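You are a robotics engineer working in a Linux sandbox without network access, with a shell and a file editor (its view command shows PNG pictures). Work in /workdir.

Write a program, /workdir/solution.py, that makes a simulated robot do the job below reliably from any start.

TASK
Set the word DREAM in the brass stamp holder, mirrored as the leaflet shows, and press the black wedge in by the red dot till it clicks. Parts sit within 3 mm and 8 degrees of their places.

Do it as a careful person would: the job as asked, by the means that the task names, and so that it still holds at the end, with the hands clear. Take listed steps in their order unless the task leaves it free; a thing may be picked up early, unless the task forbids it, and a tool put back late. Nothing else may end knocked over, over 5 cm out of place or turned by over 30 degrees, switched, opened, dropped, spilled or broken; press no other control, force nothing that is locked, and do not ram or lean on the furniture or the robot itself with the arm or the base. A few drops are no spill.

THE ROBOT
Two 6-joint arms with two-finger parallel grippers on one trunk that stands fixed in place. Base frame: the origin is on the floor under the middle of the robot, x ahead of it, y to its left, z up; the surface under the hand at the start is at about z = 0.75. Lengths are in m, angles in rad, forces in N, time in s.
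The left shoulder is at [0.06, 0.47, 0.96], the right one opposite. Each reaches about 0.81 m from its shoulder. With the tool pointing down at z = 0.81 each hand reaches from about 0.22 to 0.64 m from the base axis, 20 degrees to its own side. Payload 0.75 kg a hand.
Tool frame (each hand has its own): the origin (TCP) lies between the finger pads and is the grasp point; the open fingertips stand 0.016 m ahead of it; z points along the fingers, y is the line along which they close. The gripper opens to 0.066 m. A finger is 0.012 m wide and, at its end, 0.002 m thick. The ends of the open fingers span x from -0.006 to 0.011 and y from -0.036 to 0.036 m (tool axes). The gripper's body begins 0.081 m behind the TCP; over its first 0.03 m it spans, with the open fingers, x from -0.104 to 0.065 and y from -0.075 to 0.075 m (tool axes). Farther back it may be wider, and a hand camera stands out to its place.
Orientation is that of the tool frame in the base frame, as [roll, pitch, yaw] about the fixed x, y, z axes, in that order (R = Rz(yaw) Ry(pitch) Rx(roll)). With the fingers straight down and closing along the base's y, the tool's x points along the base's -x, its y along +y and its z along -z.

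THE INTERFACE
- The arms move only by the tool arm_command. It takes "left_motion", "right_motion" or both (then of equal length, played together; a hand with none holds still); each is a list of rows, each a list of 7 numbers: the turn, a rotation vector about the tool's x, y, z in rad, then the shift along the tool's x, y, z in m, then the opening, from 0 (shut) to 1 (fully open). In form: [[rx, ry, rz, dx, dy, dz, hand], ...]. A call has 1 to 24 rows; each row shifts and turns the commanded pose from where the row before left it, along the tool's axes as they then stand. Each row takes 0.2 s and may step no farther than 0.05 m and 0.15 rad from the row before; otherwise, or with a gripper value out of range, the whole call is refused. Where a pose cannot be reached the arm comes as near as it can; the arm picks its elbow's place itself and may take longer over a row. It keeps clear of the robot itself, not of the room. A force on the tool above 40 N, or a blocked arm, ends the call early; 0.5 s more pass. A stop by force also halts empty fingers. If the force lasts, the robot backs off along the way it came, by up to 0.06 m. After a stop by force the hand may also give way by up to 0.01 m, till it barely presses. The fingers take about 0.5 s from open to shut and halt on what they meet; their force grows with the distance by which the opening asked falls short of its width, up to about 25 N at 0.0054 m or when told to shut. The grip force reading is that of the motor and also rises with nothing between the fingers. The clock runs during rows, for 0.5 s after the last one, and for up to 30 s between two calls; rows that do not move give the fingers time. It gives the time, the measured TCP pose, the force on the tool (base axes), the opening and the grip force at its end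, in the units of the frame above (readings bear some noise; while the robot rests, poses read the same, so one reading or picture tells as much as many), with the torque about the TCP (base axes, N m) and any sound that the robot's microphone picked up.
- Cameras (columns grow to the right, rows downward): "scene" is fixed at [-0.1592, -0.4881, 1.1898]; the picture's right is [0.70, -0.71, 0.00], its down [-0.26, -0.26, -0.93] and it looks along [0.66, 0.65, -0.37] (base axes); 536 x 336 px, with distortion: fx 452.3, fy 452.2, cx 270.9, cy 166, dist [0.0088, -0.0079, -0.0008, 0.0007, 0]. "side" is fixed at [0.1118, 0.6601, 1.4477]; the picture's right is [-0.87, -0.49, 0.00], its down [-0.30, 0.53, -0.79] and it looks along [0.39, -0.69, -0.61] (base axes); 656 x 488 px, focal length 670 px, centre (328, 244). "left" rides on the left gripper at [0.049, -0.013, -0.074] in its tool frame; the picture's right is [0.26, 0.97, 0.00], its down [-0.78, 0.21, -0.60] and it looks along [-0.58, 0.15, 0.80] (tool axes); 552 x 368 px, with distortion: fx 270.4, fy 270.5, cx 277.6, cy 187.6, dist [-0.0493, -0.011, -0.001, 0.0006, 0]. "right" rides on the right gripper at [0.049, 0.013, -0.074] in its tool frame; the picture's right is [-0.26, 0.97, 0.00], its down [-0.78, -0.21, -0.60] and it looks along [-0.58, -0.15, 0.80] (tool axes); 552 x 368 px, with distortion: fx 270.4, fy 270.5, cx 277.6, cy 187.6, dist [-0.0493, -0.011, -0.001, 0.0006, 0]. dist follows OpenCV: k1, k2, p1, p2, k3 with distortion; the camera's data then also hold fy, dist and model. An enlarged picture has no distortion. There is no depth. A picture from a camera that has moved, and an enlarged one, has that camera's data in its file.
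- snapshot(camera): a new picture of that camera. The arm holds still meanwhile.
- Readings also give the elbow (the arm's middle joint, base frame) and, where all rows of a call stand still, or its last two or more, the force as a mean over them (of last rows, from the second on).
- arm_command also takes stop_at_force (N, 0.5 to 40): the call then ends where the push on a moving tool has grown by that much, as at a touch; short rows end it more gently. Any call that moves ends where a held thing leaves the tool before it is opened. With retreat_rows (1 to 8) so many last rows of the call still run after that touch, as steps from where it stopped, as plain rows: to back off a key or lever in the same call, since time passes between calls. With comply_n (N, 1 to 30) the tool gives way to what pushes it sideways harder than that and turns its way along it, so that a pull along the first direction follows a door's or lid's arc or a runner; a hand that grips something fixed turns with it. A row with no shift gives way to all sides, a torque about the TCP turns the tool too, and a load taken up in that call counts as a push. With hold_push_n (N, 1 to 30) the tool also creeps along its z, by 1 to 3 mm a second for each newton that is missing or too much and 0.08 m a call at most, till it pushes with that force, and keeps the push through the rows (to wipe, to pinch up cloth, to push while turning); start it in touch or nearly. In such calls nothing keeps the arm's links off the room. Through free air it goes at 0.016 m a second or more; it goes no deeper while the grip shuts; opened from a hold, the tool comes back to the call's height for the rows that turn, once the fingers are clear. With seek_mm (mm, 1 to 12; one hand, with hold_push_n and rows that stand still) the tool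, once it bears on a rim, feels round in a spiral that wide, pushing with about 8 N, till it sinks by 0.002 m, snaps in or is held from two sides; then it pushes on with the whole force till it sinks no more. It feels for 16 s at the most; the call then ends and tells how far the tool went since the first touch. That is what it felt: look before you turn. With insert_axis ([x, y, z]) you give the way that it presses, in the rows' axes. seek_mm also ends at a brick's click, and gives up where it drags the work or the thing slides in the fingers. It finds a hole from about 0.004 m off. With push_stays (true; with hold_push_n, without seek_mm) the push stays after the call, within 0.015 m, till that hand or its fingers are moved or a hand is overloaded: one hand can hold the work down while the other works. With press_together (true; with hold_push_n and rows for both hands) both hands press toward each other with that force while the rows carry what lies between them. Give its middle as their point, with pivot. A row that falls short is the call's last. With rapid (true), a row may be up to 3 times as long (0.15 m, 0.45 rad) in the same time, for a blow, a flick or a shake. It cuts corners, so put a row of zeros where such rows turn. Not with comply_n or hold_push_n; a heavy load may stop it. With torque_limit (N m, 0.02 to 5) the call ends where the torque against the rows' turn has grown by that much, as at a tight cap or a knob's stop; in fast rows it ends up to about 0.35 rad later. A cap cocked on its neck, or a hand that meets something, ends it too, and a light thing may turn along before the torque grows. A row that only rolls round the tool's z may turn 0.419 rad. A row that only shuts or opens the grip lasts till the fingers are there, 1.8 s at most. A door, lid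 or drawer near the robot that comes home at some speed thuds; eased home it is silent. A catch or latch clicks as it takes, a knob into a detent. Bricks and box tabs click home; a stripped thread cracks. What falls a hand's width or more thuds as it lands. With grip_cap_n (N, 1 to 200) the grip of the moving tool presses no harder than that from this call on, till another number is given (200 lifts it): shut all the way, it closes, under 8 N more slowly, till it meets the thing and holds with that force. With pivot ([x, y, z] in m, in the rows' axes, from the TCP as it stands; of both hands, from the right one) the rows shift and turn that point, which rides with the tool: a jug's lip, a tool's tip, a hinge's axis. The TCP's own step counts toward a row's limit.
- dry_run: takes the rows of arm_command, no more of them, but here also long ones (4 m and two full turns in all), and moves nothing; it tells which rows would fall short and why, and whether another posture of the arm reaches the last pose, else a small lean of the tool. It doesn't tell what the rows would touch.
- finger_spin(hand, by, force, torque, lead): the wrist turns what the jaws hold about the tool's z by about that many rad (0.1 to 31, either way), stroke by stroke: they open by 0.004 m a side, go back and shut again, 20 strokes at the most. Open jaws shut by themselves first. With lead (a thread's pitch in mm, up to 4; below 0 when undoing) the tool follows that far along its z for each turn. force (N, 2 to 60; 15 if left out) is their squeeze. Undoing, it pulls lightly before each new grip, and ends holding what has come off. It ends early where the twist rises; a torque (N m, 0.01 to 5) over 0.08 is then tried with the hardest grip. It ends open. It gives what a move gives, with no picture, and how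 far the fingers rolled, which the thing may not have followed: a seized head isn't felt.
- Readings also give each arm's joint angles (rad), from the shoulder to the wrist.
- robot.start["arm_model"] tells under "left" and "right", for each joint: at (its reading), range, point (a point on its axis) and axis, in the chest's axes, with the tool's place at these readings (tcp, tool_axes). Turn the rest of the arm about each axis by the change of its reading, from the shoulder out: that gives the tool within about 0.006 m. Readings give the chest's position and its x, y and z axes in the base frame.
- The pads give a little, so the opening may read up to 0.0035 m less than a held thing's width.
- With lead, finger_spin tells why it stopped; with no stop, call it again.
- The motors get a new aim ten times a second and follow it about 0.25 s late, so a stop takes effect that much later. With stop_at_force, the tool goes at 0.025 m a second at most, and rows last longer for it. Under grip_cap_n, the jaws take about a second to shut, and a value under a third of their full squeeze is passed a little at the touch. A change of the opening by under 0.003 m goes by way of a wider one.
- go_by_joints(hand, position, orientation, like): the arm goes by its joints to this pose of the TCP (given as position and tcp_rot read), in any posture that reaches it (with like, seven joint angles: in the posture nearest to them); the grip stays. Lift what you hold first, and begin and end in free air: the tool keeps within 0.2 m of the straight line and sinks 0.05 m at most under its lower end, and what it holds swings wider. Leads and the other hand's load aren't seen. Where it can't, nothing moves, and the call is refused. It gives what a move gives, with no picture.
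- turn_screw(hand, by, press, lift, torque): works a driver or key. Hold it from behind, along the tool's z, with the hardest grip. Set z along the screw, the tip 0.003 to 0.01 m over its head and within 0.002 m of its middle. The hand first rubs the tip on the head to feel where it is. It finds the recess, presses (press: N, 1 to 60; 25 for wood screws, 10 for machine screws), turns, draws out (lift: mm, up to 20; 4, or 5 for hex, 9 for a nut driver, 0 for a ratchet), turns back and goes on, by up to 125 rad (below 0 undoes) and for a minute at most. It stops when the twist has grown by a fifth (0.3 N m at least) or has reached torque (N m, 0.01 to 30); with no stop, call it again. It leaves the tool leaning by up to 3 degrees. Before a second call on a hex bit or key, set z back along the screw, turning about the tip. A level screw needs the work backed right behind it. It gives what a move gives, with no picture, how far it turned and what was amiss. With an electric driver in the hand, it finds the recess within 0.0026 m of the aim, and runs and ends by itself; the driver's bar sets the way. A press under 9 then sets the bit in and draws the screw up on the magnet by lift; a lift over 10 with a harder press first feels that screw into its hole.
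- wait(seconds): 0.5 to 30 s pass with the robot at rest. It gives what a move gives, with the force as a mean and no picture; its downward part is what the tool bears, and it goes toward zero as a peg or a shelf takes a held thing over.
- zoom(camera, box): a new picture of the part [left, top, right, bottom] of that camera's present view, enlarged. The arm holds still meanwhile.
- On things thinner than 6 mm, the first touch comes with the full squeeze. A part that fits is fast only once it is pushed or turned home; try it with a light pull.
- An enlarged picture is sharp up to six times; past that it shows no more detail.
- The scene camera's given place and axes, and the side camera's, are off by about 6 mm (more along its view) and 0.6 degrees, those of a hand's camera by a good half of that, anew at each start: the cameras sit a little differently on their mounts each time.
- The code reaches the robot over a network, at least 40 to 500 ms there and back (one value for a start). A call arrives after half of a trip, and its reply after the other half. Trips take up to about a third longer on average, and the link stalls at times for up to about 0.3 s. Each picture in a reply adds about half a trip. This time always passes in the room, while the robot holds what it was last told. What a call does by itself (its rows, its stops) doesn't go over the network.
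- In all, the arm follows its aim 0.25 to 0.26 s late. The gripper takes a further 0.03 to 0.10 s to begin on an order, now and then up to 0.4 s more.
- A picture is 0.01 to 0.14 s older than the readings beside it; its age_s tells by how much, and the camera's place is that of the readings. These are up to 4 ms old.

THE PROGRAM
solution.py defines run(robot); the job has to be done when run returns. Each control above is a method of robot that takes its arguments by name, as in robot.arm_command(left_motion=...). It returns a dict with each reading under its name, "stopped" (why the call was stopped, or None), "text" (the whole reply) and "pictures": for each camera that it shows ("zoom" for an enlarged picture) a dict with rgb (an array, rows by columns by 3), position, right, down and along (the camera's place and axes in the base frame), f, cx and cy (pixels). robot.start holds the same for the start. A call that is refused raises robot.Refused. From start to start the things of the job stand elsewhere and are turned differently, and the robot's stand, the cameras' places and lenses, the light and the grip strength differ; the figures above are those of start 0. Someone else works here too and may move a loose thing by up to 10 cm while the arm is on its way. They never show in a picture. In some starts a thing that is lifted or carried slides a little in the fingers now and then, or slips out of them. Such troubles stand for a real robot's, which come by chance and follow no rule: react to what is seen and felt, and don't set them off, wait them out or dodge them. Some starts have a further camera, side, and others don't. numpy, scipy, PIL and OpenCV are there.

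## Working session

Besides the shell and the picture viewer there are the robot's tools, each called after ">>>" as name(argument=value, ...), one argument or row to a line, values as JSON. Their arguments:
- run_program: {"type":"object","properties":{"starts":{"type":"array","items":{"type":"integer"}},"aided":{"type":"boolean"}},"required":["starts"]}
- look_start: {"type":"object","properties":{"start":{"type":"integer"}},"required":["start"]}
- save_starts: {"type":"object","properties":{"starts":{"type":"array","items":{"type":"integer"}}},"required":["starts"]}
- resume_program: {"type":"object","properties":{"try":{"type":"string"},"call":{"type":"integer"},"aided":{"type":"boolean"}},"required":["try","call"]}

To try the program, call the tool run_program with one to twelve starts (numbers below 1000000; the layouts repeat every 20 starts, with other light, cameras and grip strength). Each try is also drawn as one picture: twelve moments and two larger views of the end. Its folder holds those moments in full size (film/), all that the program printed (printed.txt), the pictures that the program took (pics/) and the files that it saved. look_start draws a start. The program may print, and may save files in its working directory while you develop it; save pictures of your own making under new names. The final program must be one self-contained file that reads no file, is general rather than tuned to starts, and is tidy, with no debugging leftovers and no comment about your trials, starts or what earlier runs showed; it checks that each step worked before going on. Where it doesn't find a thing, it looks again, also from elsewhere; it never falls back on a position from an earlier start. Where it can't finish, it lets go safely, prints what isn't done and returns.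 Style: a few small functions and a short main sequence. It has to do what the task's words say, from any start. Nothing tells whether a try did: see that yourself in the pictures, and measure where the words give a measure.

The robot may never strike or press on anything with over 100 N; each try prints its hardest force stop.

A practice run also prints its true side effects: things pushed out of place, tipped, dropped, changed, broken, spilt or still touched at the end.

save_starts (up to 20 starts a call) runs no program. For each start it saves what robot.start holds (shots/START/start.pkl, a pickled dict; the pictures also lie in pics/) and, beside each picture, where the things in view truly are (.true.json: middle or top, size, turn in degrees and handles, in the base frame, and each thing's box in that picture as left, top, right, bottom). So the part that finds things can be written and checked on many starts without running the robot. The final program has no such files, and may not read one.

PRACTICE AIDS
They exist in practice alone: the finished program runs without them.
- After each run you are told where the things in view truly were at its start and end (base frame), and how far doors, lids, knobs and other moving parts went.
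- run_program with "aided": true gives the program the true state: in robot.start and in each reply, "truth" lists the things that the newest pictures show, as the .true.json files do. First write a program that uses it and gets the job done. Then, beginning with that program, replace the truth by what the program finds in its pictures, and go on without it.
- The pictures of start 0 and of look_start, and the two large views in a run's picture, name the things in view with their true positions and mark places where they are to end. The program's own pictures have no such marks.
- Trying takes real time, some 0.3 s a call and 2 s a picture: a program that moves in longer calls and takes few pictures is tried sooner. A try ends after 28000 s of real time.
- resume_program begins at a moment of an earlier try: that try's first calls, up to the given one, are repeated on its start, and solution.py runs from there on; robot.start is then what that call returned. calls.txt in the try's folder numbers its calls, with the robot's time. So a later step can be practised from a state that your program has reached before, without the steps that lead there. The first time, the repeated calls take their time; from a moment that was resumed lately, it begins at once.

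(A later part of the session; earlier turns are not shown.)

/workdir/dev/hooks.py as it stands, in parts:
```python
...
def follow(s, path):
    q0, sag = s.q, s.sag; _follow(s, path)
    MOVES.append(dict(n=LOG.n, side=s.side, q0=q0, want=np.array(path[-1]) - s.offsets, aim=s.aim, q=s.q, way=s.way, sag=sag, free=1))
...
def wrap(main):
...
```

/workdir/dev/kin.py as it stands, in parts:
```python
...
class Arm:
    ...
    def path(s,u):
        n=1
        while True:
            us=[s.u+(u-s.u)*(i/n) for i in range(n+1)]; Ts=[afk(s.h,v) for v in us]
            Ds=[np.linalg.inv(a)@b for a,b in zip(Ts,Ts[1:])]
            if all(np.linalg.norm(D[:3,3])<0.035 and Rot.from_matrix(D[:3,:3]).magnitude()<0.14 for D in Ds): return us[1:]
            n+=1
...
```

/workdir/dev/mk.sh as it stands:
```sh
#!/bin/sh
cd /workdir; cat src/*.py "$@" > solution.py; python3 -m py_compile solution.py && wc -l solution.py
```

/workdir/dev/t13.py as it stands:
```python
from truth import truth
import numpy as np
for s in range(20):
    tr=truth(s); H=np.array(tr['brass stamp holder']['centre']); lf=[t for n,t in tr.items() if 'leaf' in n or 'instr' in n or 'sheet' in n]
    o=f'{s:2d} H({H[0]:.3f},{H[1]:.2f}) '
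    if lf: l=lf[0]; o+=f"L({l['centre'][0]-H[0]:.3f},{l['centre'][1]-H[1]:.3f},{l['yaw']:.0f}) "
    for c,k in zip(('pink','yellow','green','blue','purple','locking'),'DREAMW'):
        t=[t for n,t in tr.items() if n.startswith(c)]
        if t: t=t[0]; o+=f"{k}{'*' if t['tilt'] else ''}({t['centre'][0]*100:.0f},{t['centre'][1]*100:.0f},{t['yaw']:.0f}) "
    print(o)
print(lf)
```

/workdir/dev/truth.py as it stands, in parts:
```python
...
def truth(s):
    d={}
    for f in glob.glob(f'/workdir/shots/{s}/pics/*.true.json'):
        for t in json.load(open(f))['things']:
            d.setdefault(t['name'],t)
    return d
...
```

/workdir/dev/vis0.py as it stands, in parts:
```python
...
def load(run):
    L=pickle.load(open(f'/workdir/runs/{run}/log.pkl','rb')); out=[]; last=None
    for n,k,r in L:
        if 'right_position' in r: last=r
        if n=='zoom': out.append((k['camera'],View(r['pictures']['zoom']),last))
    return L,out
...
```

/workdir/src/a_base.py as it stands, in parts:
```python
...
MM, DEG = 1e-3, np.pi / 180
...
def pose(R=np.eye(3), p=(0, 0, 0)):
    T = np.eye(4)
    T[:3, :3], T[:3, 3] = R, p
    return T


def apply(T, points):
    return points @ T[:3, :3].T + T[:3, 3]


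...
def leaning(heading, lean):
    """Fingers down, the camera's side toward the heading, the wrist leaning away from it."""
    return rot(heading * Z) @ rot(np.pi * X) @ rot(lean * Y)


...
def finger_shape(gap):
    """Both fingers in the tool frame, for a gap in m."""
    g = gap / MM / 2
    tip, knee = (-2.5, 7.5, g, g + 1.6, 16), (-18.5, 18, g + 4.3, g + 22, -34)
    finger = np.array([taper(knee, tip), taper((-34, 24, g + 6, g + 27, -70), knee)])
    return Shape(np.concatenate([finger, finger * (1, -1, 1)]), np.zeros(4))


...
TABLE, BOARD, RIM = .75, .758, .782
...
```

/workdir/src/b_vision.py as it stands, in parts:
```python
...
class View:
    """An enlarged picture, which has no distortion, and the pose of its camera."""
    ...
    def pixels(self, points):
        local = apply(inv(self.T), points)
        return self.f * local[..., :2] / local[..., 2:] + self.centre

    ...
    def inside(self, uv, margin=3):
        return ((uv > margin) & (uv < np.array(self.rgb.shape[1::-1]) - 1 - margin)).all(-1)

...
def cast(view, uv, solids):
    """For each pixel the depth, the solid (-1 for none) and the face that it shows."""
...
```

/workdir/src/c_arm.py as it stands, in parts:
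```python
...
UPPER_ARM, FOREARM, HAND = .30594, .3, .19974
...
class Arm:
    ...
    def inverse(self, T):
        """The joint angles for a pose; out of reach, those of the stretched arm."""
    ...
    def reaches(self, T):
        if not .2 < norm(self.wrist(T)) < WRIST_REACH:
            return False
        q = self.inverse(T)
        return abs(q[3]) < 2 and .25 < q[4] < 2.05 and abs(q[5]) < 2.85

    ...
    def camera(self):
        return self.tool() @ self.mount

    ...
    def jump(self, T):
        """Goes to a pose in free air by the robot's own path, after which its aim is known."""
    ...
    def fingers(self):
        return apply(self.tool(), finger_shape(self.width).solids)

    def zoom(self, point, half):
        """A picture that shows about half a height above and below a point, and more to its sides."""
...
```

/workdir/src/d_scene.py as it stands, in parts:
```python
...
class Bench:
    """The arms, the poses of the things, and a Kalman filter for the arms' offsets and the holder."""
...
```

```bash
cd /workdir && cat src/c_arm.py src/d_scene.py dev/hooks.py dev/expc.py
```

```text
# ---------------------------------------------------------------- arms

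UPPER_ARM, FOREARM, HAND = .30594, .3, .19974
ELBOW_KINK = np.arctan(.2)
WRIST_REACH = .598
TOOL_AXES = np.array([[0, 0, 1.], [0, 1, 0], [-1, 0, 0]])
FRICTION = np.array([5, 16, 5, 2.5, 3, 3.5]) * 1e-3    # how far each joint trails its aim, in rad
FULL_GAP = .066
TIP = MM * np.array([2.5, 0, 16])


class Arm:
    """One arm. Poses are true ones: its joints stand off their readings by self.offsets."""

    def __init__(self, robot, side):
        self.robot, self.side = robot, side
        self.shoulder = np.array([.06, .47 if side == "left" else -.47, .96])
        self.offsets, self.sag, self.way = np.zeros(6), np.array([0, -.024, -.014, 0, -.002, 0]), np.zeros(6)
        self.aim, self.gap, self.sounds = None, FULL_GAP, ""
        self.take_readings(robot.start)
        self.lens = picture = robot.start["pictures"][side]
        axes = Rotation.from_matrix(np.c_[picture["right"], picture["down"], picture["along"]]).as_matrix()
        self.mount = inv(self.tool()) @ pose(axes, picture["position"])

    def forward(self, q):
        R = rot(q[0] * Z) @ rot((q[1] + ELBOW_KINK - np.pi / 2) * Y)
        elbow = self.shoulder + UPPER_ARM * R[:, 0]
        R = R @ rot((q[2] - ELBOW_KINK) * Y)
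        wrist = elbow + FOREARM * R[:, 0]
        R = R @ rot(q[3] * X) @ rot(q[4] * Y) @ rot(q[5] * X)
        return pose(R @ TOOL_AXES, wrist + HAND * R[:, 0])

    def wrist(self, T):
        return T[:3, 3] - HAND * T[:3, 2] - self.shoulder

    def inverse(self, T):
        """The joint angles for a pose; out of reach, those of the stretched arm."""
        w = self.wrist(T)
        heading = np.arctan2(w[1], w[0])
        bend = np.arccos(np.clip((w @ w - UPPER_ARM ** 2 - FOREARM ** 2) / (2 * UPPER_ARM * FOREARM), -1, .998))
        rise = np.arctan2(w[2], norm(w[:2])) + np.arctan2(FOREARM * np.sin(bend), UPPER_ARM + FOREARM * np.cos(bend))
        M = (rot(heading * Z) @ rot((bend - rise) * Y)).T @ T[:3, :3] @ TOOL_AXES.T
        return np.array([heading, np.pi / 2 - ELBOW_KINK - rise, bend + ELBOW_KINK, np.arctan2(M[1, 0], -M[2, 0]),
                         np.arccos(np.clip(M[0, 0], -1, 1)), np.arctan2(M[0, 1], M[0, 2])])

    def reaches(self, T):
        if not .2 < norm(self.wrist(T)) < WRIST_REACH:
            return False
        q = self.inverse(T)
        return abs(q[3]) < 2 and .25 < q[4] < 2.05 and abs(q[5]) < 2.85

    def tool(self):
        return self.forward(self.q + self.offsets)

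    def camera(self):
        return self.tool() @ self.mount

    def take_readings(self, reply):
        R = Rotation.from_euler("xyz", reply[self.side + "_tcp_rot"]).as_matrix()
        self.q = self.inverse(pose(R, reply[self.side + "_position"]))
        self.width = reply[self.side + "_finger_gap"]
        self.reply = reply

    def jump(self, T):
        """Goes to a pose in free air by the robot's own path, after which its aim is known."""
        self.aim = self.inverse(T) - self.offsets + self.sag
        T = self.forward(self.aim)
        signs = (-1, 1, 1, -1, 1, -1) if self.side == "left" else 1
        self.take_readings(self.robot.go_by_joints(
            hand=self.side, position=T[:3, 3].tolist(), like=np.insert(self.aim * signs, 2, 0).tolist(),
            orientation=Rotation.from_matrix(T[:3, :3]).as_euler("xyz").tolist()))

    def play(self, aims):
        """Sends the motors through these aims, in rows of lawful length, and lets them settle."""
        rows = []
        for aim in aims:
            for count in range(1, 99):
                poses = [self.forward(q) for q in np.linspace(self.aim, aim, count + 1)]
                steps = np.array([twist(a, b) for a, b in zip(poses, poses[1:])])
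                if norm(steps[:, :3], axis=1).max() < .04 and norm(steps[:, 3:], axis=1).max() < .14:
                    break
            rows += [[*step[3:], *step[:3], self.gap / FULL_GAP] for step in steps.tolist()]
            self.aim = aim
        rows.append([0.] * 6 + [self.gap / FULL_GAP])
        for first in range(0, len(rows), 24):
            self.take_readings(self.robot.arm_command(**{self.side + "_motion": rows[first:first + 24]}))
            if self.reply["stopped"]:
                raise Failed(f"the {self.side} arm was stopped: {self.reply['stopped']}")

    def follow(self, path):
        """Follows true joint angles, aiming ahead of sag and friction."""
        aims, last = [], self.q
        for q in np.array(path) - self.offsets:
            self.way = np.where(abs(q - last) > 1e-3, np.sign(q - last), self.way)
            aims.append(q + self.sag + FRICTION * self.way)
            last = q
        self.play(aims)
        self.sag += .5 * (q - self.q)

    def move(self, *poses):
        """Moves in straight lines through the poses, to within a few mm."""
        path, start = [], self.tool()
        for T in poses:
            whole = twist(start, T)
            count = int(max(norm(whole[:3]) / .012, norm(whole[3:]) / .1)) + 1
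            path += [self.inverse(moved(start, whole * (k + 1) / count)) for k in range(count)]
            start = T
        self.follow(path)

    def jacobian(self, point):
        """How a point of the tool shifts and the tool turns, in the tool's axes, with each joint."""
        q = self.q + self.offsets
        at = lambda q: self.forward(q) @ pose(p=point)
        return np.array([twist(at(q), at(q + 1e-5 * unit)) for unit in np.eye(6)]).T / 1e-5

    def nudge(self, T, point=TIP):
        """A small move that brings a point of the tool to where pose T has it, sparing the big joints."""
        weights = np.r_[1, 1, 1, .04, .04, .04]
        J = self.jacobian(point) * weights[:, None]
        miss = twist(self.tool() @ pose(p=point), T @ pose(p=point)) * weights
        step = np.linalg.solve(J.T @ J + np.diag(np.r_[.1, .04, .08, .004, .004, .004] ** 2), J.T @ miss)
        way = np.where(abs(step) > .15 * FRICTION, np.sign(step), self.way)
        start, self.way = self.aim + FRICTION * (way - self.way), way
        self.play(np.linspace(start, start + step, int(norm(miss) / (3 * MM)) + 2)[1:])

    def settle(self, T, point=TIP, within=.8 * MM, tries=4):
        """Corrects until the readings show a point of the tool where pose T has it."""
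        for _ in range(tries):
            if norm(apply(self.tool(), point) - apply(T, point)) > within:
                self.nudge(T, point)

    def grip(self, gap):
        self.gap = gap
        self.play([self.aim] * 3)

    def fingers(self):
        return apply(self.tool(), finger_shape(self.width).solids)

    def zoom(self, point, half):
        """A picture that shows about half a height above and below a point, and more to its sides."""
        lens, local = self.lens, apply(inv(self.camera()), point)
        size = np.array(lens["rgb"].shape[1::-1])
        middle = lens["f"] * local[:2] / local[2] + (lens["cx"], lens["cy"])
        reach = size / 2 * np.clip(2 * lens["f"] * half / local[2] / size[1], 1 / 6, .9)
        middle = np.clip(middle, reach, size - reach)
        reply = self.robot.zoom(camera=self.side, box=np.r_[middle - reach, middle + reach].tolist())
        return View(reply["pictures"]["zoom"], self.camera())

    def find_fingers(self):
        """Corrects the camera's place on the hand by where it sees the open fingertips."""
        tool, tips = self.tool(), finger_shape(FULL_GAP)
        view = self.zoom(apply(tool, TIP), 36 * MM)
        guesses = [pose(p=depth * MM * view.T[:3, 2]) @ tool for depth in (-9, -3, 3, 9)]
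        fit = fit_shape(view, tips, guesses, [], 12 * MM, np.r_[[4 * MM] * 3, [.3 * DEG] * 3])
        if fit.quality < .4:
            raise Failed(f"the {self.side} camera does not see its fingers")
        self.mount = inv(fit.T) @ view.T


# ---------------------------------------------------------------- what is where

def stance(T):
    """The axis of a thing, as (index, sign), that points most nearly up."""
    axis = np.argmax(abs(T[2, :3]))
    return axis, np.sign(T[2, axis])


class Bench:
    """The arms, the poses of the things, and a Kalman filter for the arms' offsets and the holder."""

    def __init__(self, robot):
        self.robot = robot
        self.arms = self.left, self.right = Arm(robot, "left"), Arm(robot, "right")
        self.poses = {}
        self.state = np.zeros(15)    # offsets of the left and the right arm; the holder's x, y and yaw
        self.doubt = np.diag(np.r_[np.tile([1, 1.5, 2, 3, 3, 3], 2) * DEG, .05, .05, .3] ** 2)

    def floor(self, point):
        x, y, _ = apply(inv(self.poses["holder"]), point)
        return BOARD if abs(x) < .23 and abs(y) < .1 else TABLE

    def resting(self, name, T):
        """The nearest pose in which a part rests flat on the board or the table."""
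        axis, sign = stance(T)
        level = rot(np.cross(sign * T[:3, axis], Z)) @ T[:3, :3]
        return pose(level, (*T[:2, 3], self.floor(T[:3, 3]) + SIZES[name][axis] / 2))

    def learn(self, arm, name, T):
        """Corrects the arm's offsets by how far a thing seen at T is from resting flat. Gives T anew."""
        seen, own = inv(arm.tool()) @ T, slice(0, 6) if arm is self.left else slice(6, 12)
        holder = lambda x: pose(rot(x[14] * Z), (x[12], x[13], RIM))

        def miss(x):
            T = arm.forward(arm.q + x[own]) @ seen
            return twist(holder(x) if name == "holder" else self.resting(name, T), T)

        noise = np.diag(np.r_[[1.5 * MM + .005 * norm(seen[:3, 3])] * 3, [.7 * DEG] * 3] ** 2)
        x = self.state
        for _ in range(3):
            J = np.array([miss(x + 1e-5 * unit) - miss(x) for unit in np.eye(15)]).T / 1e-5
            surprise, weight = miss(x) + J @ (self.state - x), inv(J @ self.doubt @ J.T + noise)
            gain = self.doubt @ J.T @ weight
            x = self.state - gain @ surprise
        if surprise @ weight @ surprise < 25:
            self.state, self.doubt = x, self.doubt - gain @ J @ self.doubt
            self.left.offsets, self.right.offsets, self.poses["holder"] = x[:6], x[6:12], holder(x)
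        return arm.tool() @ seen


# ======== practice hooks
import pickle, os, time, traceback
np.set_printoptions(suppress=True, linewidth=200)
class Log:
    def __init__(s, robot):
        s.r = robot; s.start = robot.start; s.log = []; s.n = 0; s.truth = {}; s.note(robot.start)
    def note(s, r):
        for t in r.get('truth') or []: s.truth[t['name'].split()[0]] = t
    def __getattr__(s, n):
        if n == 'Refused': return s.r.Refused
        def f(**k):
            r = getattr(s.r, n)(**k); s.n += 1; s.note(r)
            s.log.append((n, k, {a: b for a, b in r.items() if a not in ('pictures', 'text', 'truth')}))
            extra = [l for l in r['text'].split('\n') if 'sound' in l or 'click' in l or 'heard' in l or 'thud' in l]
            if extra: print('   SOUND', s.n, extra)
            return r
        return f
COL = dict(D='pink', R='yellow', E='green', A='blue', M='purple', P='orange', F='teal', K='red', wedge='locking', holder='brass')
def true_pose(R, name):
    t = R.truth[COL[name]]; c = np.array(t['centre']) + (.012 * Z if name == 'holder' else 0)
    return pose(rot(t['yaw'] * DEG * Z), c)
def fmt(x): return ' '.join('%5.1f' % v for v in np.r_[x[:3] / MM, x[3:] / DEG])
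def overlay(view, shape, T, hiders, im=None):
    im = view.rgb.copy() if im is None else im
    P, D, b = visible_edges(view, shape, T, hiders, 5)
    for p, s in zip(view.pixels(P), b): cv2.circle(im, tuple(np.round(p * 16).astype(int)), 11, (0, 255, 0) if s else (0, 120, 255), -1, cv2.LINE_AA, 4)
    return im
FITS = []; LOG = None
_fit_shape = fit_shape
def fit_shape(view, shape, guesses, hiders, reach, spread):
    t = time.process_time(); fit = _fit_shape(view, shape, guesses, hiders, reach, spread)
    name = next((n for n, s in SHAPES.items() if s is shape), 'other')
    if not hasattr(view, 'n'): view.n = LOG.n; view.im = view.rgb.copy(); view.k = 0
    overlay(view, shape, fit.T, hiders, view.im); view.k += 1
    cv2.putText(view.im, f'{view.n} {name} q{fit.quality:.2f} s{fit.score:.0f}', (3, 15 * view.k), 0, .5, (255, 255, 0))
    os.makedirs('dbg', exist_ok=True); cv2.imwrite(f'dbg/{view.n:03d}.jpg', view.im[..., ::-1])
    FITS.append(dict(n=view.n, name=name, pic=dict(rgb=view.rgb, f=view.f, cx=view.centre[0] + .5, cy=view.centre[1] + .5), cam=view.T, guesses=guesses, hiders=hiders, reach=reach, spread=spread, fit=tuple(fit), t=time.process_time() - t))
    return fit
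MOVES = []
_follow = Arm.follow
def follow(s, path):
    q0, sag = s.q, s.sag; _follow(s, path)
    MOVES.append(dict(n=LOG.n, side=s.side, q0=q0, want=np.array(path[-1]) - s.offsets, aim=s.aim, q=s.q, way=s.way, sag=sag, free=1))
Arm.follow = follow
def wrap(main):
    def run(robot):
        global LOG
        LOG = Log(robot)
        try: main(LOG)
        except Exception: traceback.print_exc(limit=-4)
        finally:
            pickle.dump(dict(log=LOG.log, fits=FITS, moves=MOVES), open('log.pkl', 'wb')); print('calls', LOG.n, 'cpu %.0f' % time.process_time())
    return run
LOOSE=np.r_[[8*MM]*3,[3.5*DEG]*3]; TIGHT=np.r_[[3*MM]*3,[1*DEG]*3]
def travel(A,T):
    q=A.inverse(T); A.follow(np.linspace(A.q+A.offsets,q,8)[1:])
def looking(A,heading,lean,point,at):
    R=leaning(heading*DEG,lean*DEG); return pose(R,point-R@(np.array(at)*MM))
def setup(R):
    B=Bench(R); L,A=B.left,B.right
    H=true_pose(R,'holder'); B.state[12:]=[*H[:2,3],-np.pi/2]; B.poses['holder']=H
    L.jump(pose(leaning(np.pi,0),[.3,.4,1.0])); A.jump(pose(leaning(np.pi,0),[.3,-.4,1.0]))
    for i,(hd,ln,at) in enumerate([(60,35,(-10,0,150)),(20,30,(-10,0,150)),(90,38,(0,0,100))]):
        travel(A,looking(A,hd,ln,H[:3,3],at))
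        if i==0: A.find_fingers()
        H=B.poses['holder']; v=A.zoom(H[:3,3],.065); f=fit_shape(v,SHAPES['holder'],[H],A.fingers(),.025,LOOSE); B.learn(A,'holder',f.T)
    return B
def pick(R,B,A,name,lean,at,T=None):
    G=pose(leaning(np.pi,lean*DEG),MM*np.array(at))@pose(p=-TIP); A.gap=SIZES[name][1]+.014
    for _ in range(3):
        R.snapshot(camera='side'); T=true_pose(R,name)
        travel(A,raised(T@G@pose(p=[0,0,-.04]),.03))
        v=A.zoom(T[:3,3],.035); f=fit_shape(v,SHAPES[name],[T],A.fingers(),.02,TIGHT*2)
        if f.quality>.5: break
    T=B.learn(A,name,f.T); A.move(raised(T@G,.015))
    for h in (.015,0):
        A.settle(raised(T@G,h)); v=A.zoom(T[:3,3],.03); f=fit_shape(v,SHAPES[name],[T],A.fingers(),.006,TIGHT); T=f.T
    print('pick',name,'q%.2f'%f.quality,fmt(twist(T@G,A.tool())))
    A.grip(0); held=inv(A.tool())@T; A.move(raised(A.tool(),.05)); print('width',A.width)
    return held
def rel(R,B,A,name,held,tag,placed=()):
    T=A.tool()@held; v=A.zoom(T[:3,3],.04); f=fit_shape(v,SHAPES[name],[T],A.fingers(),.004,np.r_[[2*MM]*3,[2*DEG]*3]); held=inv(A.tool())@f.T
    H=B.poses['holder']; hid=[s for n in placed for s in apply(H@pose(p=[STEPS[n],0,.003]),SHAPES[n].solids[:2])]
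    h=fit_shape(v,SHAPES['holder'],[H],[*A.fingers(),*apply(f.T,SHAPES[name].solids[:2]),*hid],.006,TIGHT)
    print(tag,R.n,'q%.2f %.2f'%(f.quality,h.quality),fmt(twist(pose(p=[STEPS[name],0,0]),inv(h.T)@f.T@pose(p=[0,0,-SIZES[name][2]/2]))),'| F',A.reply['right_contact_force'])
    return held,h.T
```

```bash
cd /workdir && cat dev/off.py dev/truth.py dev/mont.py dev/exp7.py; python3 dev/t13.py | cut -c1-260; ls shots/0 shots/0/pics; ls runs/010_start0
```

```text
import glob,pickle,sys
exec(''.join(open(f).read() for f in sorted(glob.glob('/workdir/src/*.py'))))
_fs=fit_shape
exec(open('/workdir/dev/hooks.py').read()); fit_shape=_fs
from vis0 import sheet
def fits(run): return pickle.load(open(f'/workdir/runs/{run}/log.pkl','rb'))['fits']
def refit(f,**k):
    v=View(f['pic'],f['cam']); a=dict(guesses=f['guesses'],hiders=f['hiders'],reach=f['reach'],spread=f['spread']); a.update(k)
    return v,fit_shape(v,SHAPES[f['name']],**a)
import json,glob,pickle
def truth(s):
    d={}
    for f in glob.glob(f'/workdir/shots/{s}/pics/*.true.json'):
        for t in json.load(open(f))['things']:
            d.setdefault(t['name'],t)
    return d
if __name__=='__main__':
    for s in range(20):
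        st=pickle.load(open(f'/workdir/shots/{s}/start.pkl','rb'))
        print('--',s,list(st['pictures']), st['left_position'],st['right_position'], st['chest position'])
        for n,t in sorted(truth(s).items()):
            print('  %-22s'%n,t['centre'],t['size'],t['yaw'],t['tilt'],t['foot_top_z'],{k:v for k,v in t.items() if k not in('name','centre','size','yaw','tilt','foot_top_z','box')} or '')
import sys
from PIL import Image, ImageDraw
def mont(files,out,cols=3,scale=1.0,label=True):
    ims=[Image.open(f).convert('RGB') for f in files]
    ims=[i.resize((int(i.size[0]*scale),int(i.size[1]*scale)),Image.LANCZOS) for i in ims]
    w,h=max(i.size[0] for i in ims),max(i.size[1] for i in ims)
    rows=(len(ims)+cols-1)//cols
    M=Image.new('RGB',(w*cols,h*rows))
    d=ImageDraw.Draw(M)
    for k,i in enumerate(ims):
        M.paste(i,(k%cols*w,k//cols*h))
        if label: d.text((k%cols*w+2,k//cols*h+2),files[k].split('/')[-1],fill=(255,255,0))
    M.save(out)
if __name__=='__main__':
    mont(sys.argv[4:],'/workdir/view/'+sys.argv[1],int(sys.argv[2]),float(sys.argv[3]))
def main(R):
    B=setup(R); A=B.right; name='D'
    held=pick(R,B,A,name,38,(-1.5,0,7)); H=B.poses['holder']
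    goal=lambda dx,dy,z:H@pose(p=[STEPS[name]+dx*MM,dy*MM,SIZES[name][2]/2+z*MM])@inv(held)
    foot=lambda:apply(held,-SIZES[name][2]/2*Z)
    where=lambda:((apply(inv(H)@A.tool(),foot())-[STEPS[name],0,0])/MM).round(1)
    A.move(raised(A.tool(),.01),goal(-8,0,20)); held,H=rel(R,B,A,name,held,'hi')
    A.settle(goal(-8,0,5),foot()); held,H=rel(R,B,A,name,held,'lo')
    for dy in (0,1,-1,2,-2,1.5,-1.5,.5,-.5,3,-3):
        A.nudge(goal(-8,dy,10),foot()); o=[where()]
        for z in (5,3): A.nudge(goal(-8,dy,z),foot()); o.append(where())
        A.nudge(goal(-8,dy,-5),foot()); print(dy,*o,'->',where(),A.reply['right_contact_force'])
    A.nudge(goal(-3,0,10),foot()); A.settle(goal(-3,0,4),foot()); held,H=rel(R,B,A,name,held,'lo')
    for dx,z in((-3,-5),(0,-8),(0,-13)): A.nudge(goal(dx,0,z),foot()); held,H=rel(R,B,A,name,held,str(z))
    A.grip(.03); A.move(raised(A.tool(),.05))
    name='wedge'; held=pick(R,B,A,name,38,(0,0,7)); H=B.poses['holder']
    A.move(raised(A.tool(),.01),goal(2,0,20)); held,H=rel(R,B,A,name,held,'hi','D')
    for z in (5,3): A.settle(goal(1,0,z),foot()); held,H=rel(R,B,A,name,held,'lo','D')
    for dx,z in((1,-5),(0,-9),(0,-13)): A.nudge(goal(dx,0,z),foot()); held,H=rel(R,B,A,name,held,str(z),'D')
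    K=np.array([43,265,227,10.4,37,10.4]); a0=A.aim; J=A.jacobian(foot())[:3]
    for F in (4,8,12,16,20,25):
        A.play([a0+J.T@(A.tool()[:3,:3].T@(-F*Z))/K]*2); print(F,where(),A.reply['right_contact_force'],A.width)
    print(A.reply['text'][-300:])
    A.play([a0]*2); held,H=rel(R,B,A,name,held,'end','D'); A.grip(.04); A.move(raised(A.tool(),.05))
run=wrap(main)
 0 H(0.505,-0.01) D(34,2,-82) R(55,28,24) E(36,10,-74) A(35,-11,-71) M(48,-10,-45) W(42,-3,-61) 
 1 H(0.505,-0.11) L(0.235,-0.064,-85) D(45,-3,125) R(56,15,-168) E(44,-28,-156) A(44,-13,-35) M(54,1,-175) W(33,-21,-148) 
 2 H(0.505,-0.06) L(0.266,-0.104,-83) D(56,9,36) R(50,17,-90) E(47,-34,13) A(32,21,6) M(42,8,130) W(41,2,-23) 
 3 H(0.505,-0.01) D(37,-18,64) R*(38,6,-100) E(50,-26,-96) A(64,11,120) M(41,-12,-124) W(32,-6,-142) 
 4 H(0.505,-0.01) D(35,-9,165) R(60,17,-135) E(37,6,-153) A(42,-13,38) M(52,-30,-82) W(44,7,124) 
 5 H(0.505,-0.01) D(42,-29,-37) R(47,-11,66) E(41,2,-104) A(58,-2,-61) M(43,-2,-174) W(36,-6,94) 
 6 H(0.555,-0.06) D(40,-1,-137) R(68,-21,66) E(42,7,-93) A*(43,-8,-81) M(55,-17,-167) W(47,-15,-71) 
 7 H(0.505,-0.11) L(0.273,0.096,-81) D(44,-8,-94) R(53,-20,-26) E(60,-25,-48) A(39,7,-134) M(54,2,65) W(33,-19,66) 
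 8 H(0.505,-0.01) L(0.257,0.113,-98) D(43,-14,150) R(55,-11,68) E(50,-12,-3) A(43,8,141) M(44,-23,-25) W(34,-2,5) 
 9 H(0.505,-0.01) D(63,-9,-14) R(47,-12,-129) E(50,14,161) A(39,18,89) M(60,-28,71) W(33,-11,74) 
10 H(0.505,-0.01) D(33,-5,-24) R(41,-13,-151) E(48,-15,5) A(46,4,-164) M(53,14,-9) W(47,-10,-159) 
11 H(0.505,-0.01) L(0.240,0.055,-94) D(57,-2,-166) R(45,7,2) E(55,-23,-150) A(35,-15,-108) M(36,-5,25) W(45,-5,32) 
12 H(0.505,-0.01) L(0.265,0.013,-101) D(57,-24,-138) R(43,-14,-90) E*(64,17,167) A(39,-9,177) M(34,-7,-131) W(45,2,17) 
13 H(0.505,-0.06) D(60,-14,-139) R(54,-21,-64) E(43,-19,128) A(36,-18,-152) M(35,11,175) W(42,-2,61) 
14 H(0.555,-0.06) D(44,6,-85) R(46,-22,95) E(43,2,-6) A*(42,11,-18) M(60,3,-18) W(38,-13,28) 
15 H(0.505,-0.01) D(39,-19,-148) R(38,-7,99) E(52,-10,-143) A(32,-2,-93) M(43,-9,-137) W(39,-2,-146) 
16 H(0.505,-0.01) L(0.272,0.029,-100) D*(53,-26,4) R(51,21,59) E(37,-23,34) A(55,-4,-110) M(32,-7,39) W(38,0,-105) 
17 H(0.505,-0.11) D(41,-21,127) R(33,-10,-102) E(37,-4,-99) A(52,20,-145) M(44,-16,-164) W*(39,-17,70) 
18 H(0.505,-0.06) D(36,-12,114) R*(62,-24,-14) E(36,-6,152) A(50,14,-108) M(30,9,39) W(35,9,100) 
19 H(0.505,-0.06) D(35,-10,140) R(60,-5,-103) E*(37,-17,-71) A(31,10,-91) M(35,-1,-50) W(42,-9,6) 
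[]
shots/0:
pics
start.pkl

shots/0/pics:
000_left.json
000_left.png
000_left.true.json
000_right.json
000_right.png
000_right.true.json
000_scene.json
000_scene.png
000_scene.true.json
000_side.json
000_side.png
000_side.true.json
calls.txt
film
film.png
log.pkl
pics
printed.txt
solution.py
```

View /workdir/start0/pics/000_side.png

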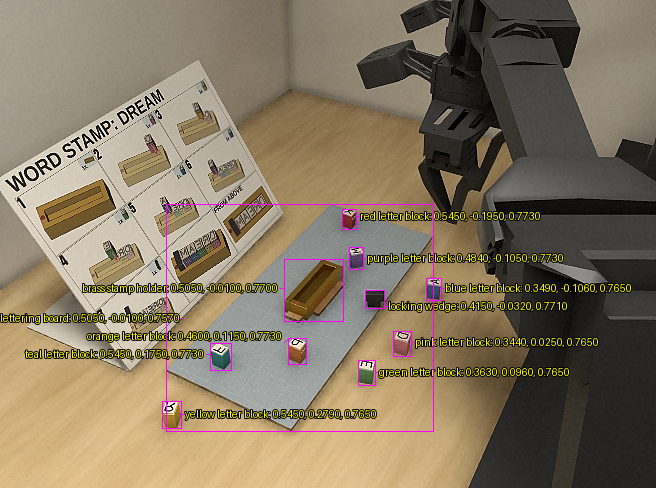

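View /workdir/start0/pics/000_right.png

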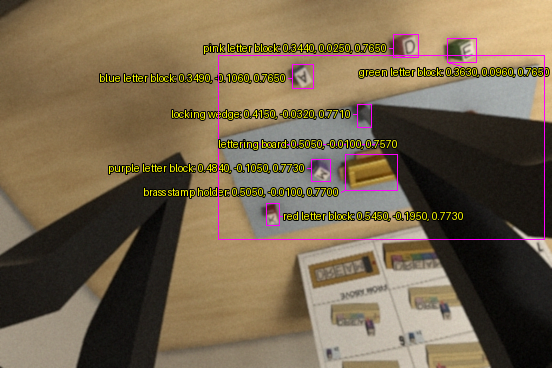

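```bash
cd /workdir && cat > dev/t19.py <<'E'
import sys; sys.path.insert(0,'dev')
from off import *
class Rb: pass
r=Rb(); r.start=pickle.load(open('shots/0/start.pkl','rb'))
B=Bench(r)
gx,gy=np.meshgrid(np.arange(.2,.78,.01),np.arange(-.45,.451,.01),indexing='ij'); P=np.c_[gx.ravel(),gy.ravel(),np.full(gx.size,.765)]
def cover(A,T,gap):
    v=View(dict(f=300.,cx=276,cy=184,rgb=np.zeros((368,552,3),np.uint8)),T@A.mount)
    uv=v.pixels(P); ok=v.inside(uv,10)&(cast(v,uv,apply(T,finger_shape(gap).solids))[1]<0)
    return ok.reshape(gx.shape)
ims=[]
for gap in (0,.066):
  row=[]
  for hd,ln,w in [(45,35,(.33,-.25,1.2)),(90,35,(.45,-.25,1.2)),(45,10,(.42,-.15,1.22)),(0,25,(.33,-.12,1.2)),(90,10,(.45,-.2,1.22))]:
    A=B.right; R=leaning(hd*DEG,ln*DEG); T=pose(R,np.array(w)+HAND*R[:,2])
    print(hd,ln,A.reaches(T),A.inverse(T).round(2),(T@A.mount)[:3,3].round(2))
    c=cover(A,T,gap)[::-1,::-1]; row.append(np.pad(c*255,1,constant_values=128).astype(np.uint8))
  ims.append(np.hstack(row))
cv2.imwrite('view/a.png',cv2.resize(np.vstack(ims),None,fx=3,fy=3,interpolation=0))
E
python3 dev/t19.py
```

```text
45 35 False [ 0.68 -0.02  1.79  0.08  0.76  3.  ] [ 0.42 -0.18  1.12]
90 35 True [0.51 0.31 1.35 0.56 1.21 1.95] [ 0.46 -0.14  1.12]
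45 10 False [0.73 0.44 1.08 0.01 1.44 3.08] [ 0.48 -0.11  1.1 ]
0 25 True [ 0.91  0.29  1.38 -0.36  1.22 -2.14] [ 0.43 -0.13  1.11]
90 10 True [0.61 0.41 1.13 0.14 1.5  2.17] [ 0.46 -0.13  1.1 ]
45 35 False [ 0.68 -0.02  1.79  0.08  0.76  3.  ] [ 0.42 -0.18  1.12]
90 35 True [0.51 0.31 1.35 0.56 1.21 1.95] [ 0.46 -0.14  1.12]
45 10 False [0.73 0.44 1.08 0.01 1.44 3.08] [ 0.48 -0.11  1.1 ]
0 25 True [ 0.91  0.29  1.38 -0.36  1.22 -2.14] [ 0.43 -0.13  1.11]
90 10 True [0.61 0.41 1.13 0.14 1.5  2.17] [ 0.46 -0.13  1.1 ]
```

View /workdir/view/a.png

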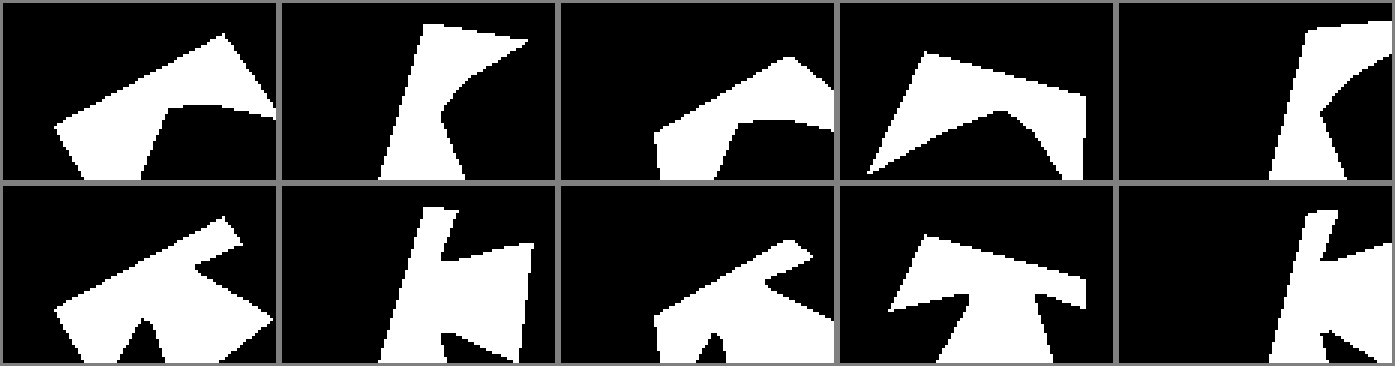

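```bash
cd /workdir && cat > dev/exp9.py <<'E'
def main(R):
    B=Bench(R); out=[]
    for A in B.arms: A.jump(pose(leaning(np.pi,0),[.3,np.sign(A.shoulder[1])*.4,1.0]))
    for A in B.arms[::-1]:
        s=np.sign(A.shoulder[1]); q=A.inverse(pose(leaning(0,0),[.40,s*.16,1.04]))
        for spin in (0,1.2,2.4,-1.2,-2.4):
            q[5]=spin; A.follow(np.linspace(A.q+A.offsets,q,4)[1:])
            r=R.zoom(camera=A.side,box=[0,0,552,368]); p=r['pictures']['zoom']
            out.append(dict(side=A.side,q=A.q,mount=A.mount,pic={k:p[k] for k in('rgb','f','cx','cy')},width=A.width))
        A.follow(np.linspace(A.q+A.offsets,A.inverse(pose(leaning(np.pi,0),[.3,s*.4,1.0])),4)[1:])
    pickle.dump(out,open('wide.pkl','wb'))
run=wrap(main)
E
dev/mk.sh dev/hooks.py dev/exp9.py
```

```text
550 solution.py
```

>>> run_program(
  starts=[3,6,12,17],
)

```text
start 3: the program ran to its end; ended at 51 s after 27 calls; force stops 0; side effects: none; picture: runs/011_start3/film.png
truly, at the start (base frame, m): pink letter block middle [0.367, -0.182, 0.765], turned 64.0 degrees; yellow letter block middle [0.378, 0.061, 0.76], turned -100.0 degrees; green letter block middle [0.502, -0.26, 0.765], turned -96.0 degrees; blue letter block middle [0.636, 0.113, 0.765], turned 120.0 degrees; purple letter block middle [0.41, -0.124, 0.773], turned -124.0 degrees; locking wedge middle [0.322, -0.058, 0.763], turned -142.0 degrees; orange letter block middle [0.46, 0.115, 0.773], turned -90.0 degrees; brass stamp holder middle [0.505, -0.01, 0.77], turned -90.0 degrees; red letter block middle [0.545, -0.195, 0.773], turned -90.0 degrees; lettering board middle [0.505, -0.01, 0.757], turned -90.0 degrees; teal letter block middle [0.545, 0.175, 0.773], turned 90.0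 degrees
truly, at the end (base frame, m): pink letter block middle [0.367, -0.182, 0.765], turned 64.0 degrees; yellow letter block middle [0.378, 0.061, 0.76], turned -100.0 degrees; green letter block middle [0.502, -0.26, 0.765], turned -96.0 degrees; blue letter block middle [0.636, 0.113, 0.765], turned 120.0 degrees; purple letter block middle [0.41, -0.124, 0.773], turned -124.0 degrees; locking wedge middle [0.322, -0.058, 0.763], turned -142.0 degrees; red letter block middle [0.545, -0.195, 0.773], turned -90.0 degrees; orange letter block middle [0.46, 0.115, 0.773], turned -90.0 degrees; teal letter block middle [0.545, 0.175, 0.773], turned 90.0 degrees
calls 27 cpu 1

start 6: the program ran to its end; ended at 49 s after 27 calls; force stops 0; side effects: none; picture: runs/011_start6/film.png
truly, at the start (base frame, m): pink letter block middle [0.396, -0.011, 0.765], turned -137.0 degrees; yellow letter block middle [0.678, -0.212, 0.765], turned 66.0 degrees; green letter block middle [0.418, 0.074, 0.765], turned -93.0 degrees; blue letter block middle [0.43, -0.085, 0.76], turned -81.0 degrees; purple letter block middle [0.55, -0.17, 0.773], turned -167.0 degrees; locking wedge middle [0.473, -0.15, 0.771], turned -71.0 degrees; orange letter block middle [0.51, 0.065, 0.773], turned -90.0 degrees; teal letter block middle [0.595, 0.125, 0.773], turned 90.0 degrees; brass stamp holder middle [0.555, -0.06, 0.77], turned -90.0 degrees; lettering board middle [0.555, -0.06, 0.757], turned -90.0 degrees; red letter block middle [0.595, -0.245, 0.773], turned -90.0 degrees
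truly, at the end (base frame, m): pink letter block middle [0.396, -0.011, 0.765], turned -137.0 degrees; yellow letter block middle [0.678, -0.212, 0.765], turned 66.0 degrees; green letter block middle [0.418, 0.074, 0.765], turned -93.0 degrees; blue letter block middle [0.43, -0.085, 0.76], turned -81.0 degrees; purple letter block middle [0.55, -0.17, 0.773], turned -167.0 degrees; locking wedge middle [0.473, -0.15, 0.771], turned -71.0 degrees; red letter block middle [0.595, -0.245, 0.773], turned -90.0 degrees; slotted stand middle [0.555, 0.68, 0.76], turned -90.0 degrees
calls 27 cpu 1

start 12: the program ran to its end; ended at 54 s after 27 calls; force stops 0; side effects: none; picture: runs/011_start12/film.png
truly, at the start (base frame, m): pink letter block middle [0.568, -0.236, 0.773], turned -138.0 degrees; yellow letter block middle [0.426, -0.137, 0.773], turned -90.0 degrees; green letter block middle [0.635, 0.168, 0.758], turned 167.0 degrees; blue letter block middle [0.386, -0.086, 0.765], turned 177.0 degrees; purple letter block middle [0.342, -0.074, 0.765], turned -131.0 degrees; locking wedge middle [0.454, 0.023, 0.771], turned 17.0 degrees; orange letter block middle [0.46, 0.115, 0.773], turned -90.0 degrees; brass stamp holder middle [0.505, -0.01, 0.77], turned -90.0 degrees; lettering board middle [0.505, -0.01, 0.757], turned -90.0 degrees; teal letter block middle [0.545, 0.175, 0.773], turned 90.0 degrees; red letter block middle [0.545, -0.195, 0.773], turned -90.0 degrees; stamp leaflet middle [0.77, 0.003, 0.883], turned -101.0 degrees
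truly, at the end (base frame, m): pink letter block middle [0.568, -0.236, 0.773], turned -138.0 degrees; yellow letter block middle [0.426, -0.137, 0.773], turned -90.0 degrees; green letter block middle [0.635, 0.168, 0.758], turned 167.0 degrees; blue letter block middle [0.386, -0.086, 0.765], turned 177.0 degrees; purple letter block middle [0.342, -0.074, 0.765], turned -131.0 degrees; locking wedge middle [0.454, 0.023, 0.771], turned 17.0 degrees; red letter block middle [0.545, -0.195, 0.773], turned -90.0 degrees; orange letter block middle [0.46, 0.115, 0.773], turned -90.0 degrees; teal letter block middle [0.545, 0.175, 0.773], turned 90.0 degrees
calls 27 cpu 1

start 17: the program ran to its end; ended at 51 s after 27 calls; force stops 0; side effects: none; picture: runs/011_start17/film.png
truly, at the start (base frame, m): pink letter block middle [0.412, -0.209, 0.773], turned 127.0 degrees; yellow letter block middle [0.326, -0.095, 0.765], turned -102.0 degrees; green letter block middle [0.368, -0.045, 0.765], turned -99.0 degrees; blue letter block middle [0.517, 0.199, 0.765], turned -145.0 degrees; purple letter block middle [0.441, -0.158, 0.773], turned -164.0 degrees; locking wedge middle [0.388, -0.169, 0.756], turned 70.0 degrees; orange letter block middle [0.46, 0.015, 0.773], turned -90.0 degrees; teal letter block middle [0.545, 0.075, 0.773], turned 90.0 degrees; brass stamp holder middle [0.505, -0.11, 0.77], turned -90.0 degrees; lettering board middle [0.505, -0.11, 0.757], turned -90.0 degrees; red letter block middle [0.545, -0.295, 0.773], turned -90.0 degrees
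truly, at the end (base frame, m): pink letter block middle [0.412, -0.209, 0.773], turned 127.0 degrees; yellow letter block middle [0.326, -0.095, 0.765], turned -102.0 degrees; green letter block middle [0.368, -0.045, 0.765], turned -99.0 degrees; blue letter block middle [0.517, 0.199, 0.765], turned -145.0 degrees; purple letter block middle [0.441, -0.158, 0.773], turned -164.0 degrees; locking wedge middle [0.388, -0.169, 0.756], turned 70.0 degrees; red letter block middle [0.545, -0.295, 0.773], turned -90.0 degrees; slotted stand middle [0.505, 0.63, 0.76], turned -90.0 degrees; brass stamp holder middle [0.505, -0.11, 0.77], turned -90.0 degrees; lettering board middle [0.505, -0.11, 0.757], turned -90.0 degrees
calls 27 cpu 1
```

```bash
cd /workdir && cat > dev/t20.py <<'E'
import sys; sys.path.insert(0,'dev')
from off import *
ims=[]
for s in (6,12):
    for w in pickle.load(open(f'runs/011_start{s}/wide.pkl','rb')):
        ims.append(cv2.resize(w['pic']['rgb'],None,fx=.55,fy=.55,interpolation=cv2.INTER_AREA)); print(w['pic']['rgb'].shape,w['pic']['f'],end=';')
cv2.imwrite('view/a.png',np.vstack([np.hstack(ims[k:k+5]) for k in range(0,20,5)])[...,::-1])
E
python3 dev/t20.py; grep -h -A12 "slotted" runs/011_start6/pics/*.true.json | head -5; python3 - <<'E'
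import sys; sys.path.insert(0,'/workdir/dev')
from truth import truth
for s in range(20):
    print(s,[(n,t['centre'],t['size']) for n,t in truth(s).items() if not any(k in n for k in('block','wedge','holder','board','leaflet'))])
E
```

```text
(372, 552, 3) 229.4;(372, 552, 3) 229.4;(372, 552, 3) 229.4;(372, 552, 3) 229.4;(372, 552, 3) 229.4;(372, 552, 3) 229.4;(372, 552, 3) 229.4;(372, 552, 3) 229.4;(372, 552, 3) 229.4;(372, 552, 3) 229.4;(372, 552, 3) 229.4;(372, 552, 3) 229.4;(372, 552, 3) 229.4;(372, 552, 3) 229.4;(372, 552, 3) 229.4;(372, 552, 3) 229.4;(372, 552, 3) 229.4;(372, 552, 3) 229.4;(372, 552, 3) 229.4;(372, 552, 3) 229.4;0 []
1 []
2 []
3 []
4 []
5 []
6 []
7 []
8 []
9 []
10 []
11 []
12 []
13 []
14 []
15 []
16 []
17 []
18 []
19 []grep: runs/011_start6/pics/*.true.json: No such file or directory
```

View /workdir/view/a.png

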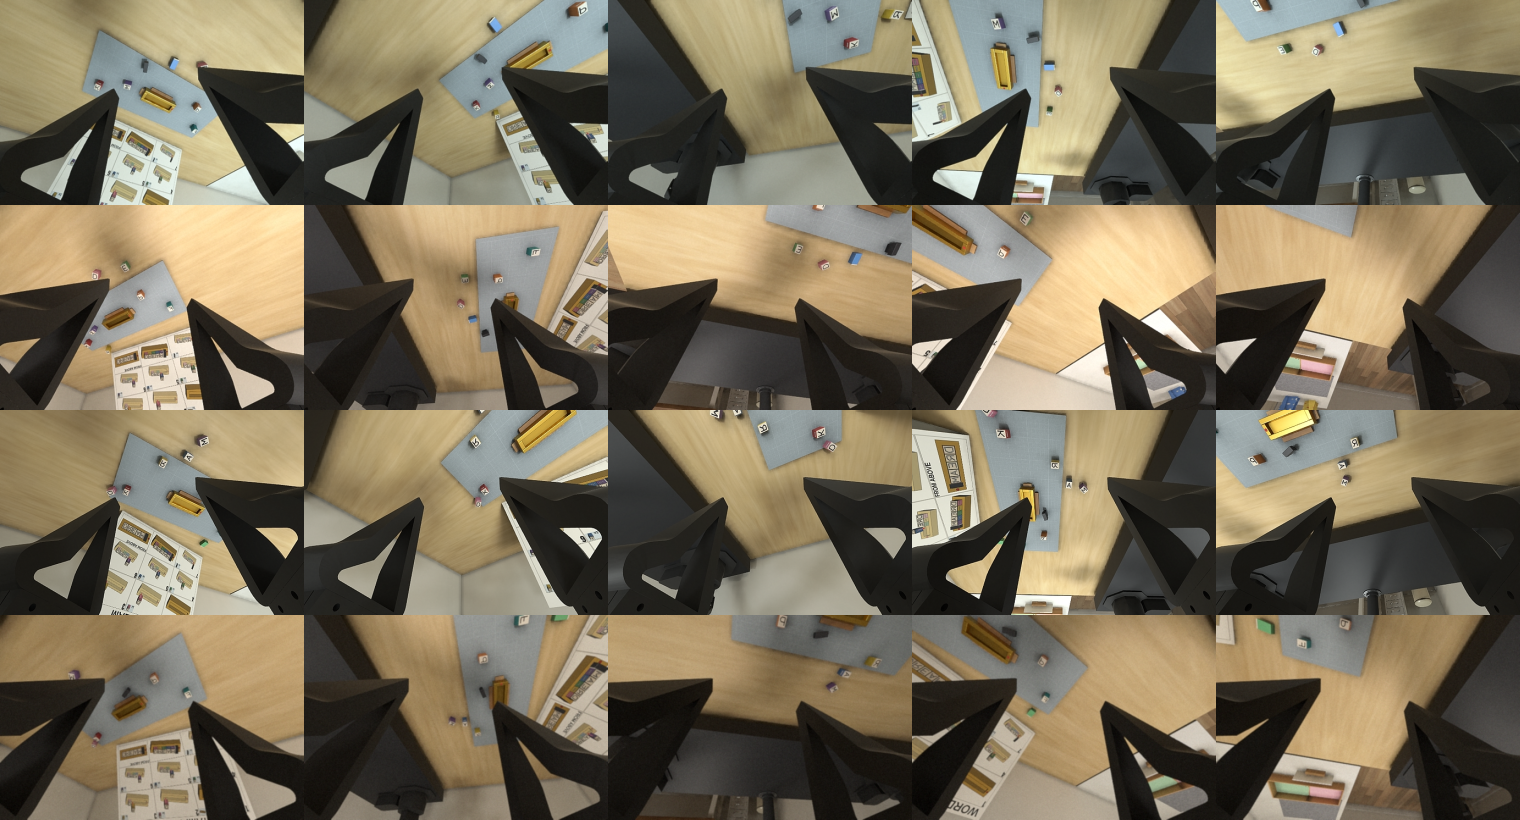

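```bash
cd /workdir && cat > dev/t21.py <<'E'
import sys; sys.path.insert(0,'dev')
from off import *
class Rb: pass
ims=[]
for s in (3,6,12,17):
    r=Rb(); r.start=pickle.load(open(f'shots/{s}/start.pkl','rb')); B=Bench(r)
    for k,w in enumerate(pickle.load(open(f'runs/011_start{s}/wide.pkl','rb'))):
        if k not in (0,5): continue
        A=getattr(B,w['side']); A.q=w['q']; A.width=w['width']; v=View(w['pic'],A.camera())
        hid=np.zeros(v.rgb.shape[:2],np.uint8)
        for sol in A.fingers(): cv2.fillConvexPoly(hid,cv2.convexHull(v.pixels(sol).astype(np.int32)),1)
        L=np.log(v.image+4); blue=L[...,2]-L[...,0]
        g=np.array(list(product(np.arange(.2,.7,.02),np.arange(-.4,.4,.02),[TABLE]))); uv=v.pixels(g); uv=uv[v.inside(uv)].astype(int); uv=uv[hid[uv[:,1],uv[:,0]]==0]
        ref=np.percentile(blue[uv[:,1],uv[:,0]],25); b=blue-ref
        vis=cv2.applyColorMap(np.clip((b+.2)*255/1.2,0,255).astype(np.uint8),cv2.COLORMAP_TURBO); vis[hid>0]//=3
        c=np.sqrt(sum(cv2.cornerMinEigenVal(np.ascontiguousarray(L[...,i]),11,ksize=3) for i in range(3)).clip(0))
        cv=cv2.applyColorMap(np.clip(c*1500,0,255).astype(np.uint8),cv2.COLORMAP_TURBO); cv[hid>0]//=3
        ims.append(cv2.resize(np.vstack([vis,cv]),None,fx=.68,fy=.68,interpolation=cv2.INTER_AREA)); print(s,k,ref)
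cv2.imwrite('view/a.png',np.vstack([np.hstack(ims[k:k+4]) for k in range(0,8,4)]))
E
python3 dev/t21.py
```

```text
3 0 -0.41969848
3 5 -0.48322964
6 0 -0.3493998
6 5 -0.49371958
12 0 -0.4489262
12 5 -0.5558808
17 0 -0.42055655
17 5 -0.47189367
```

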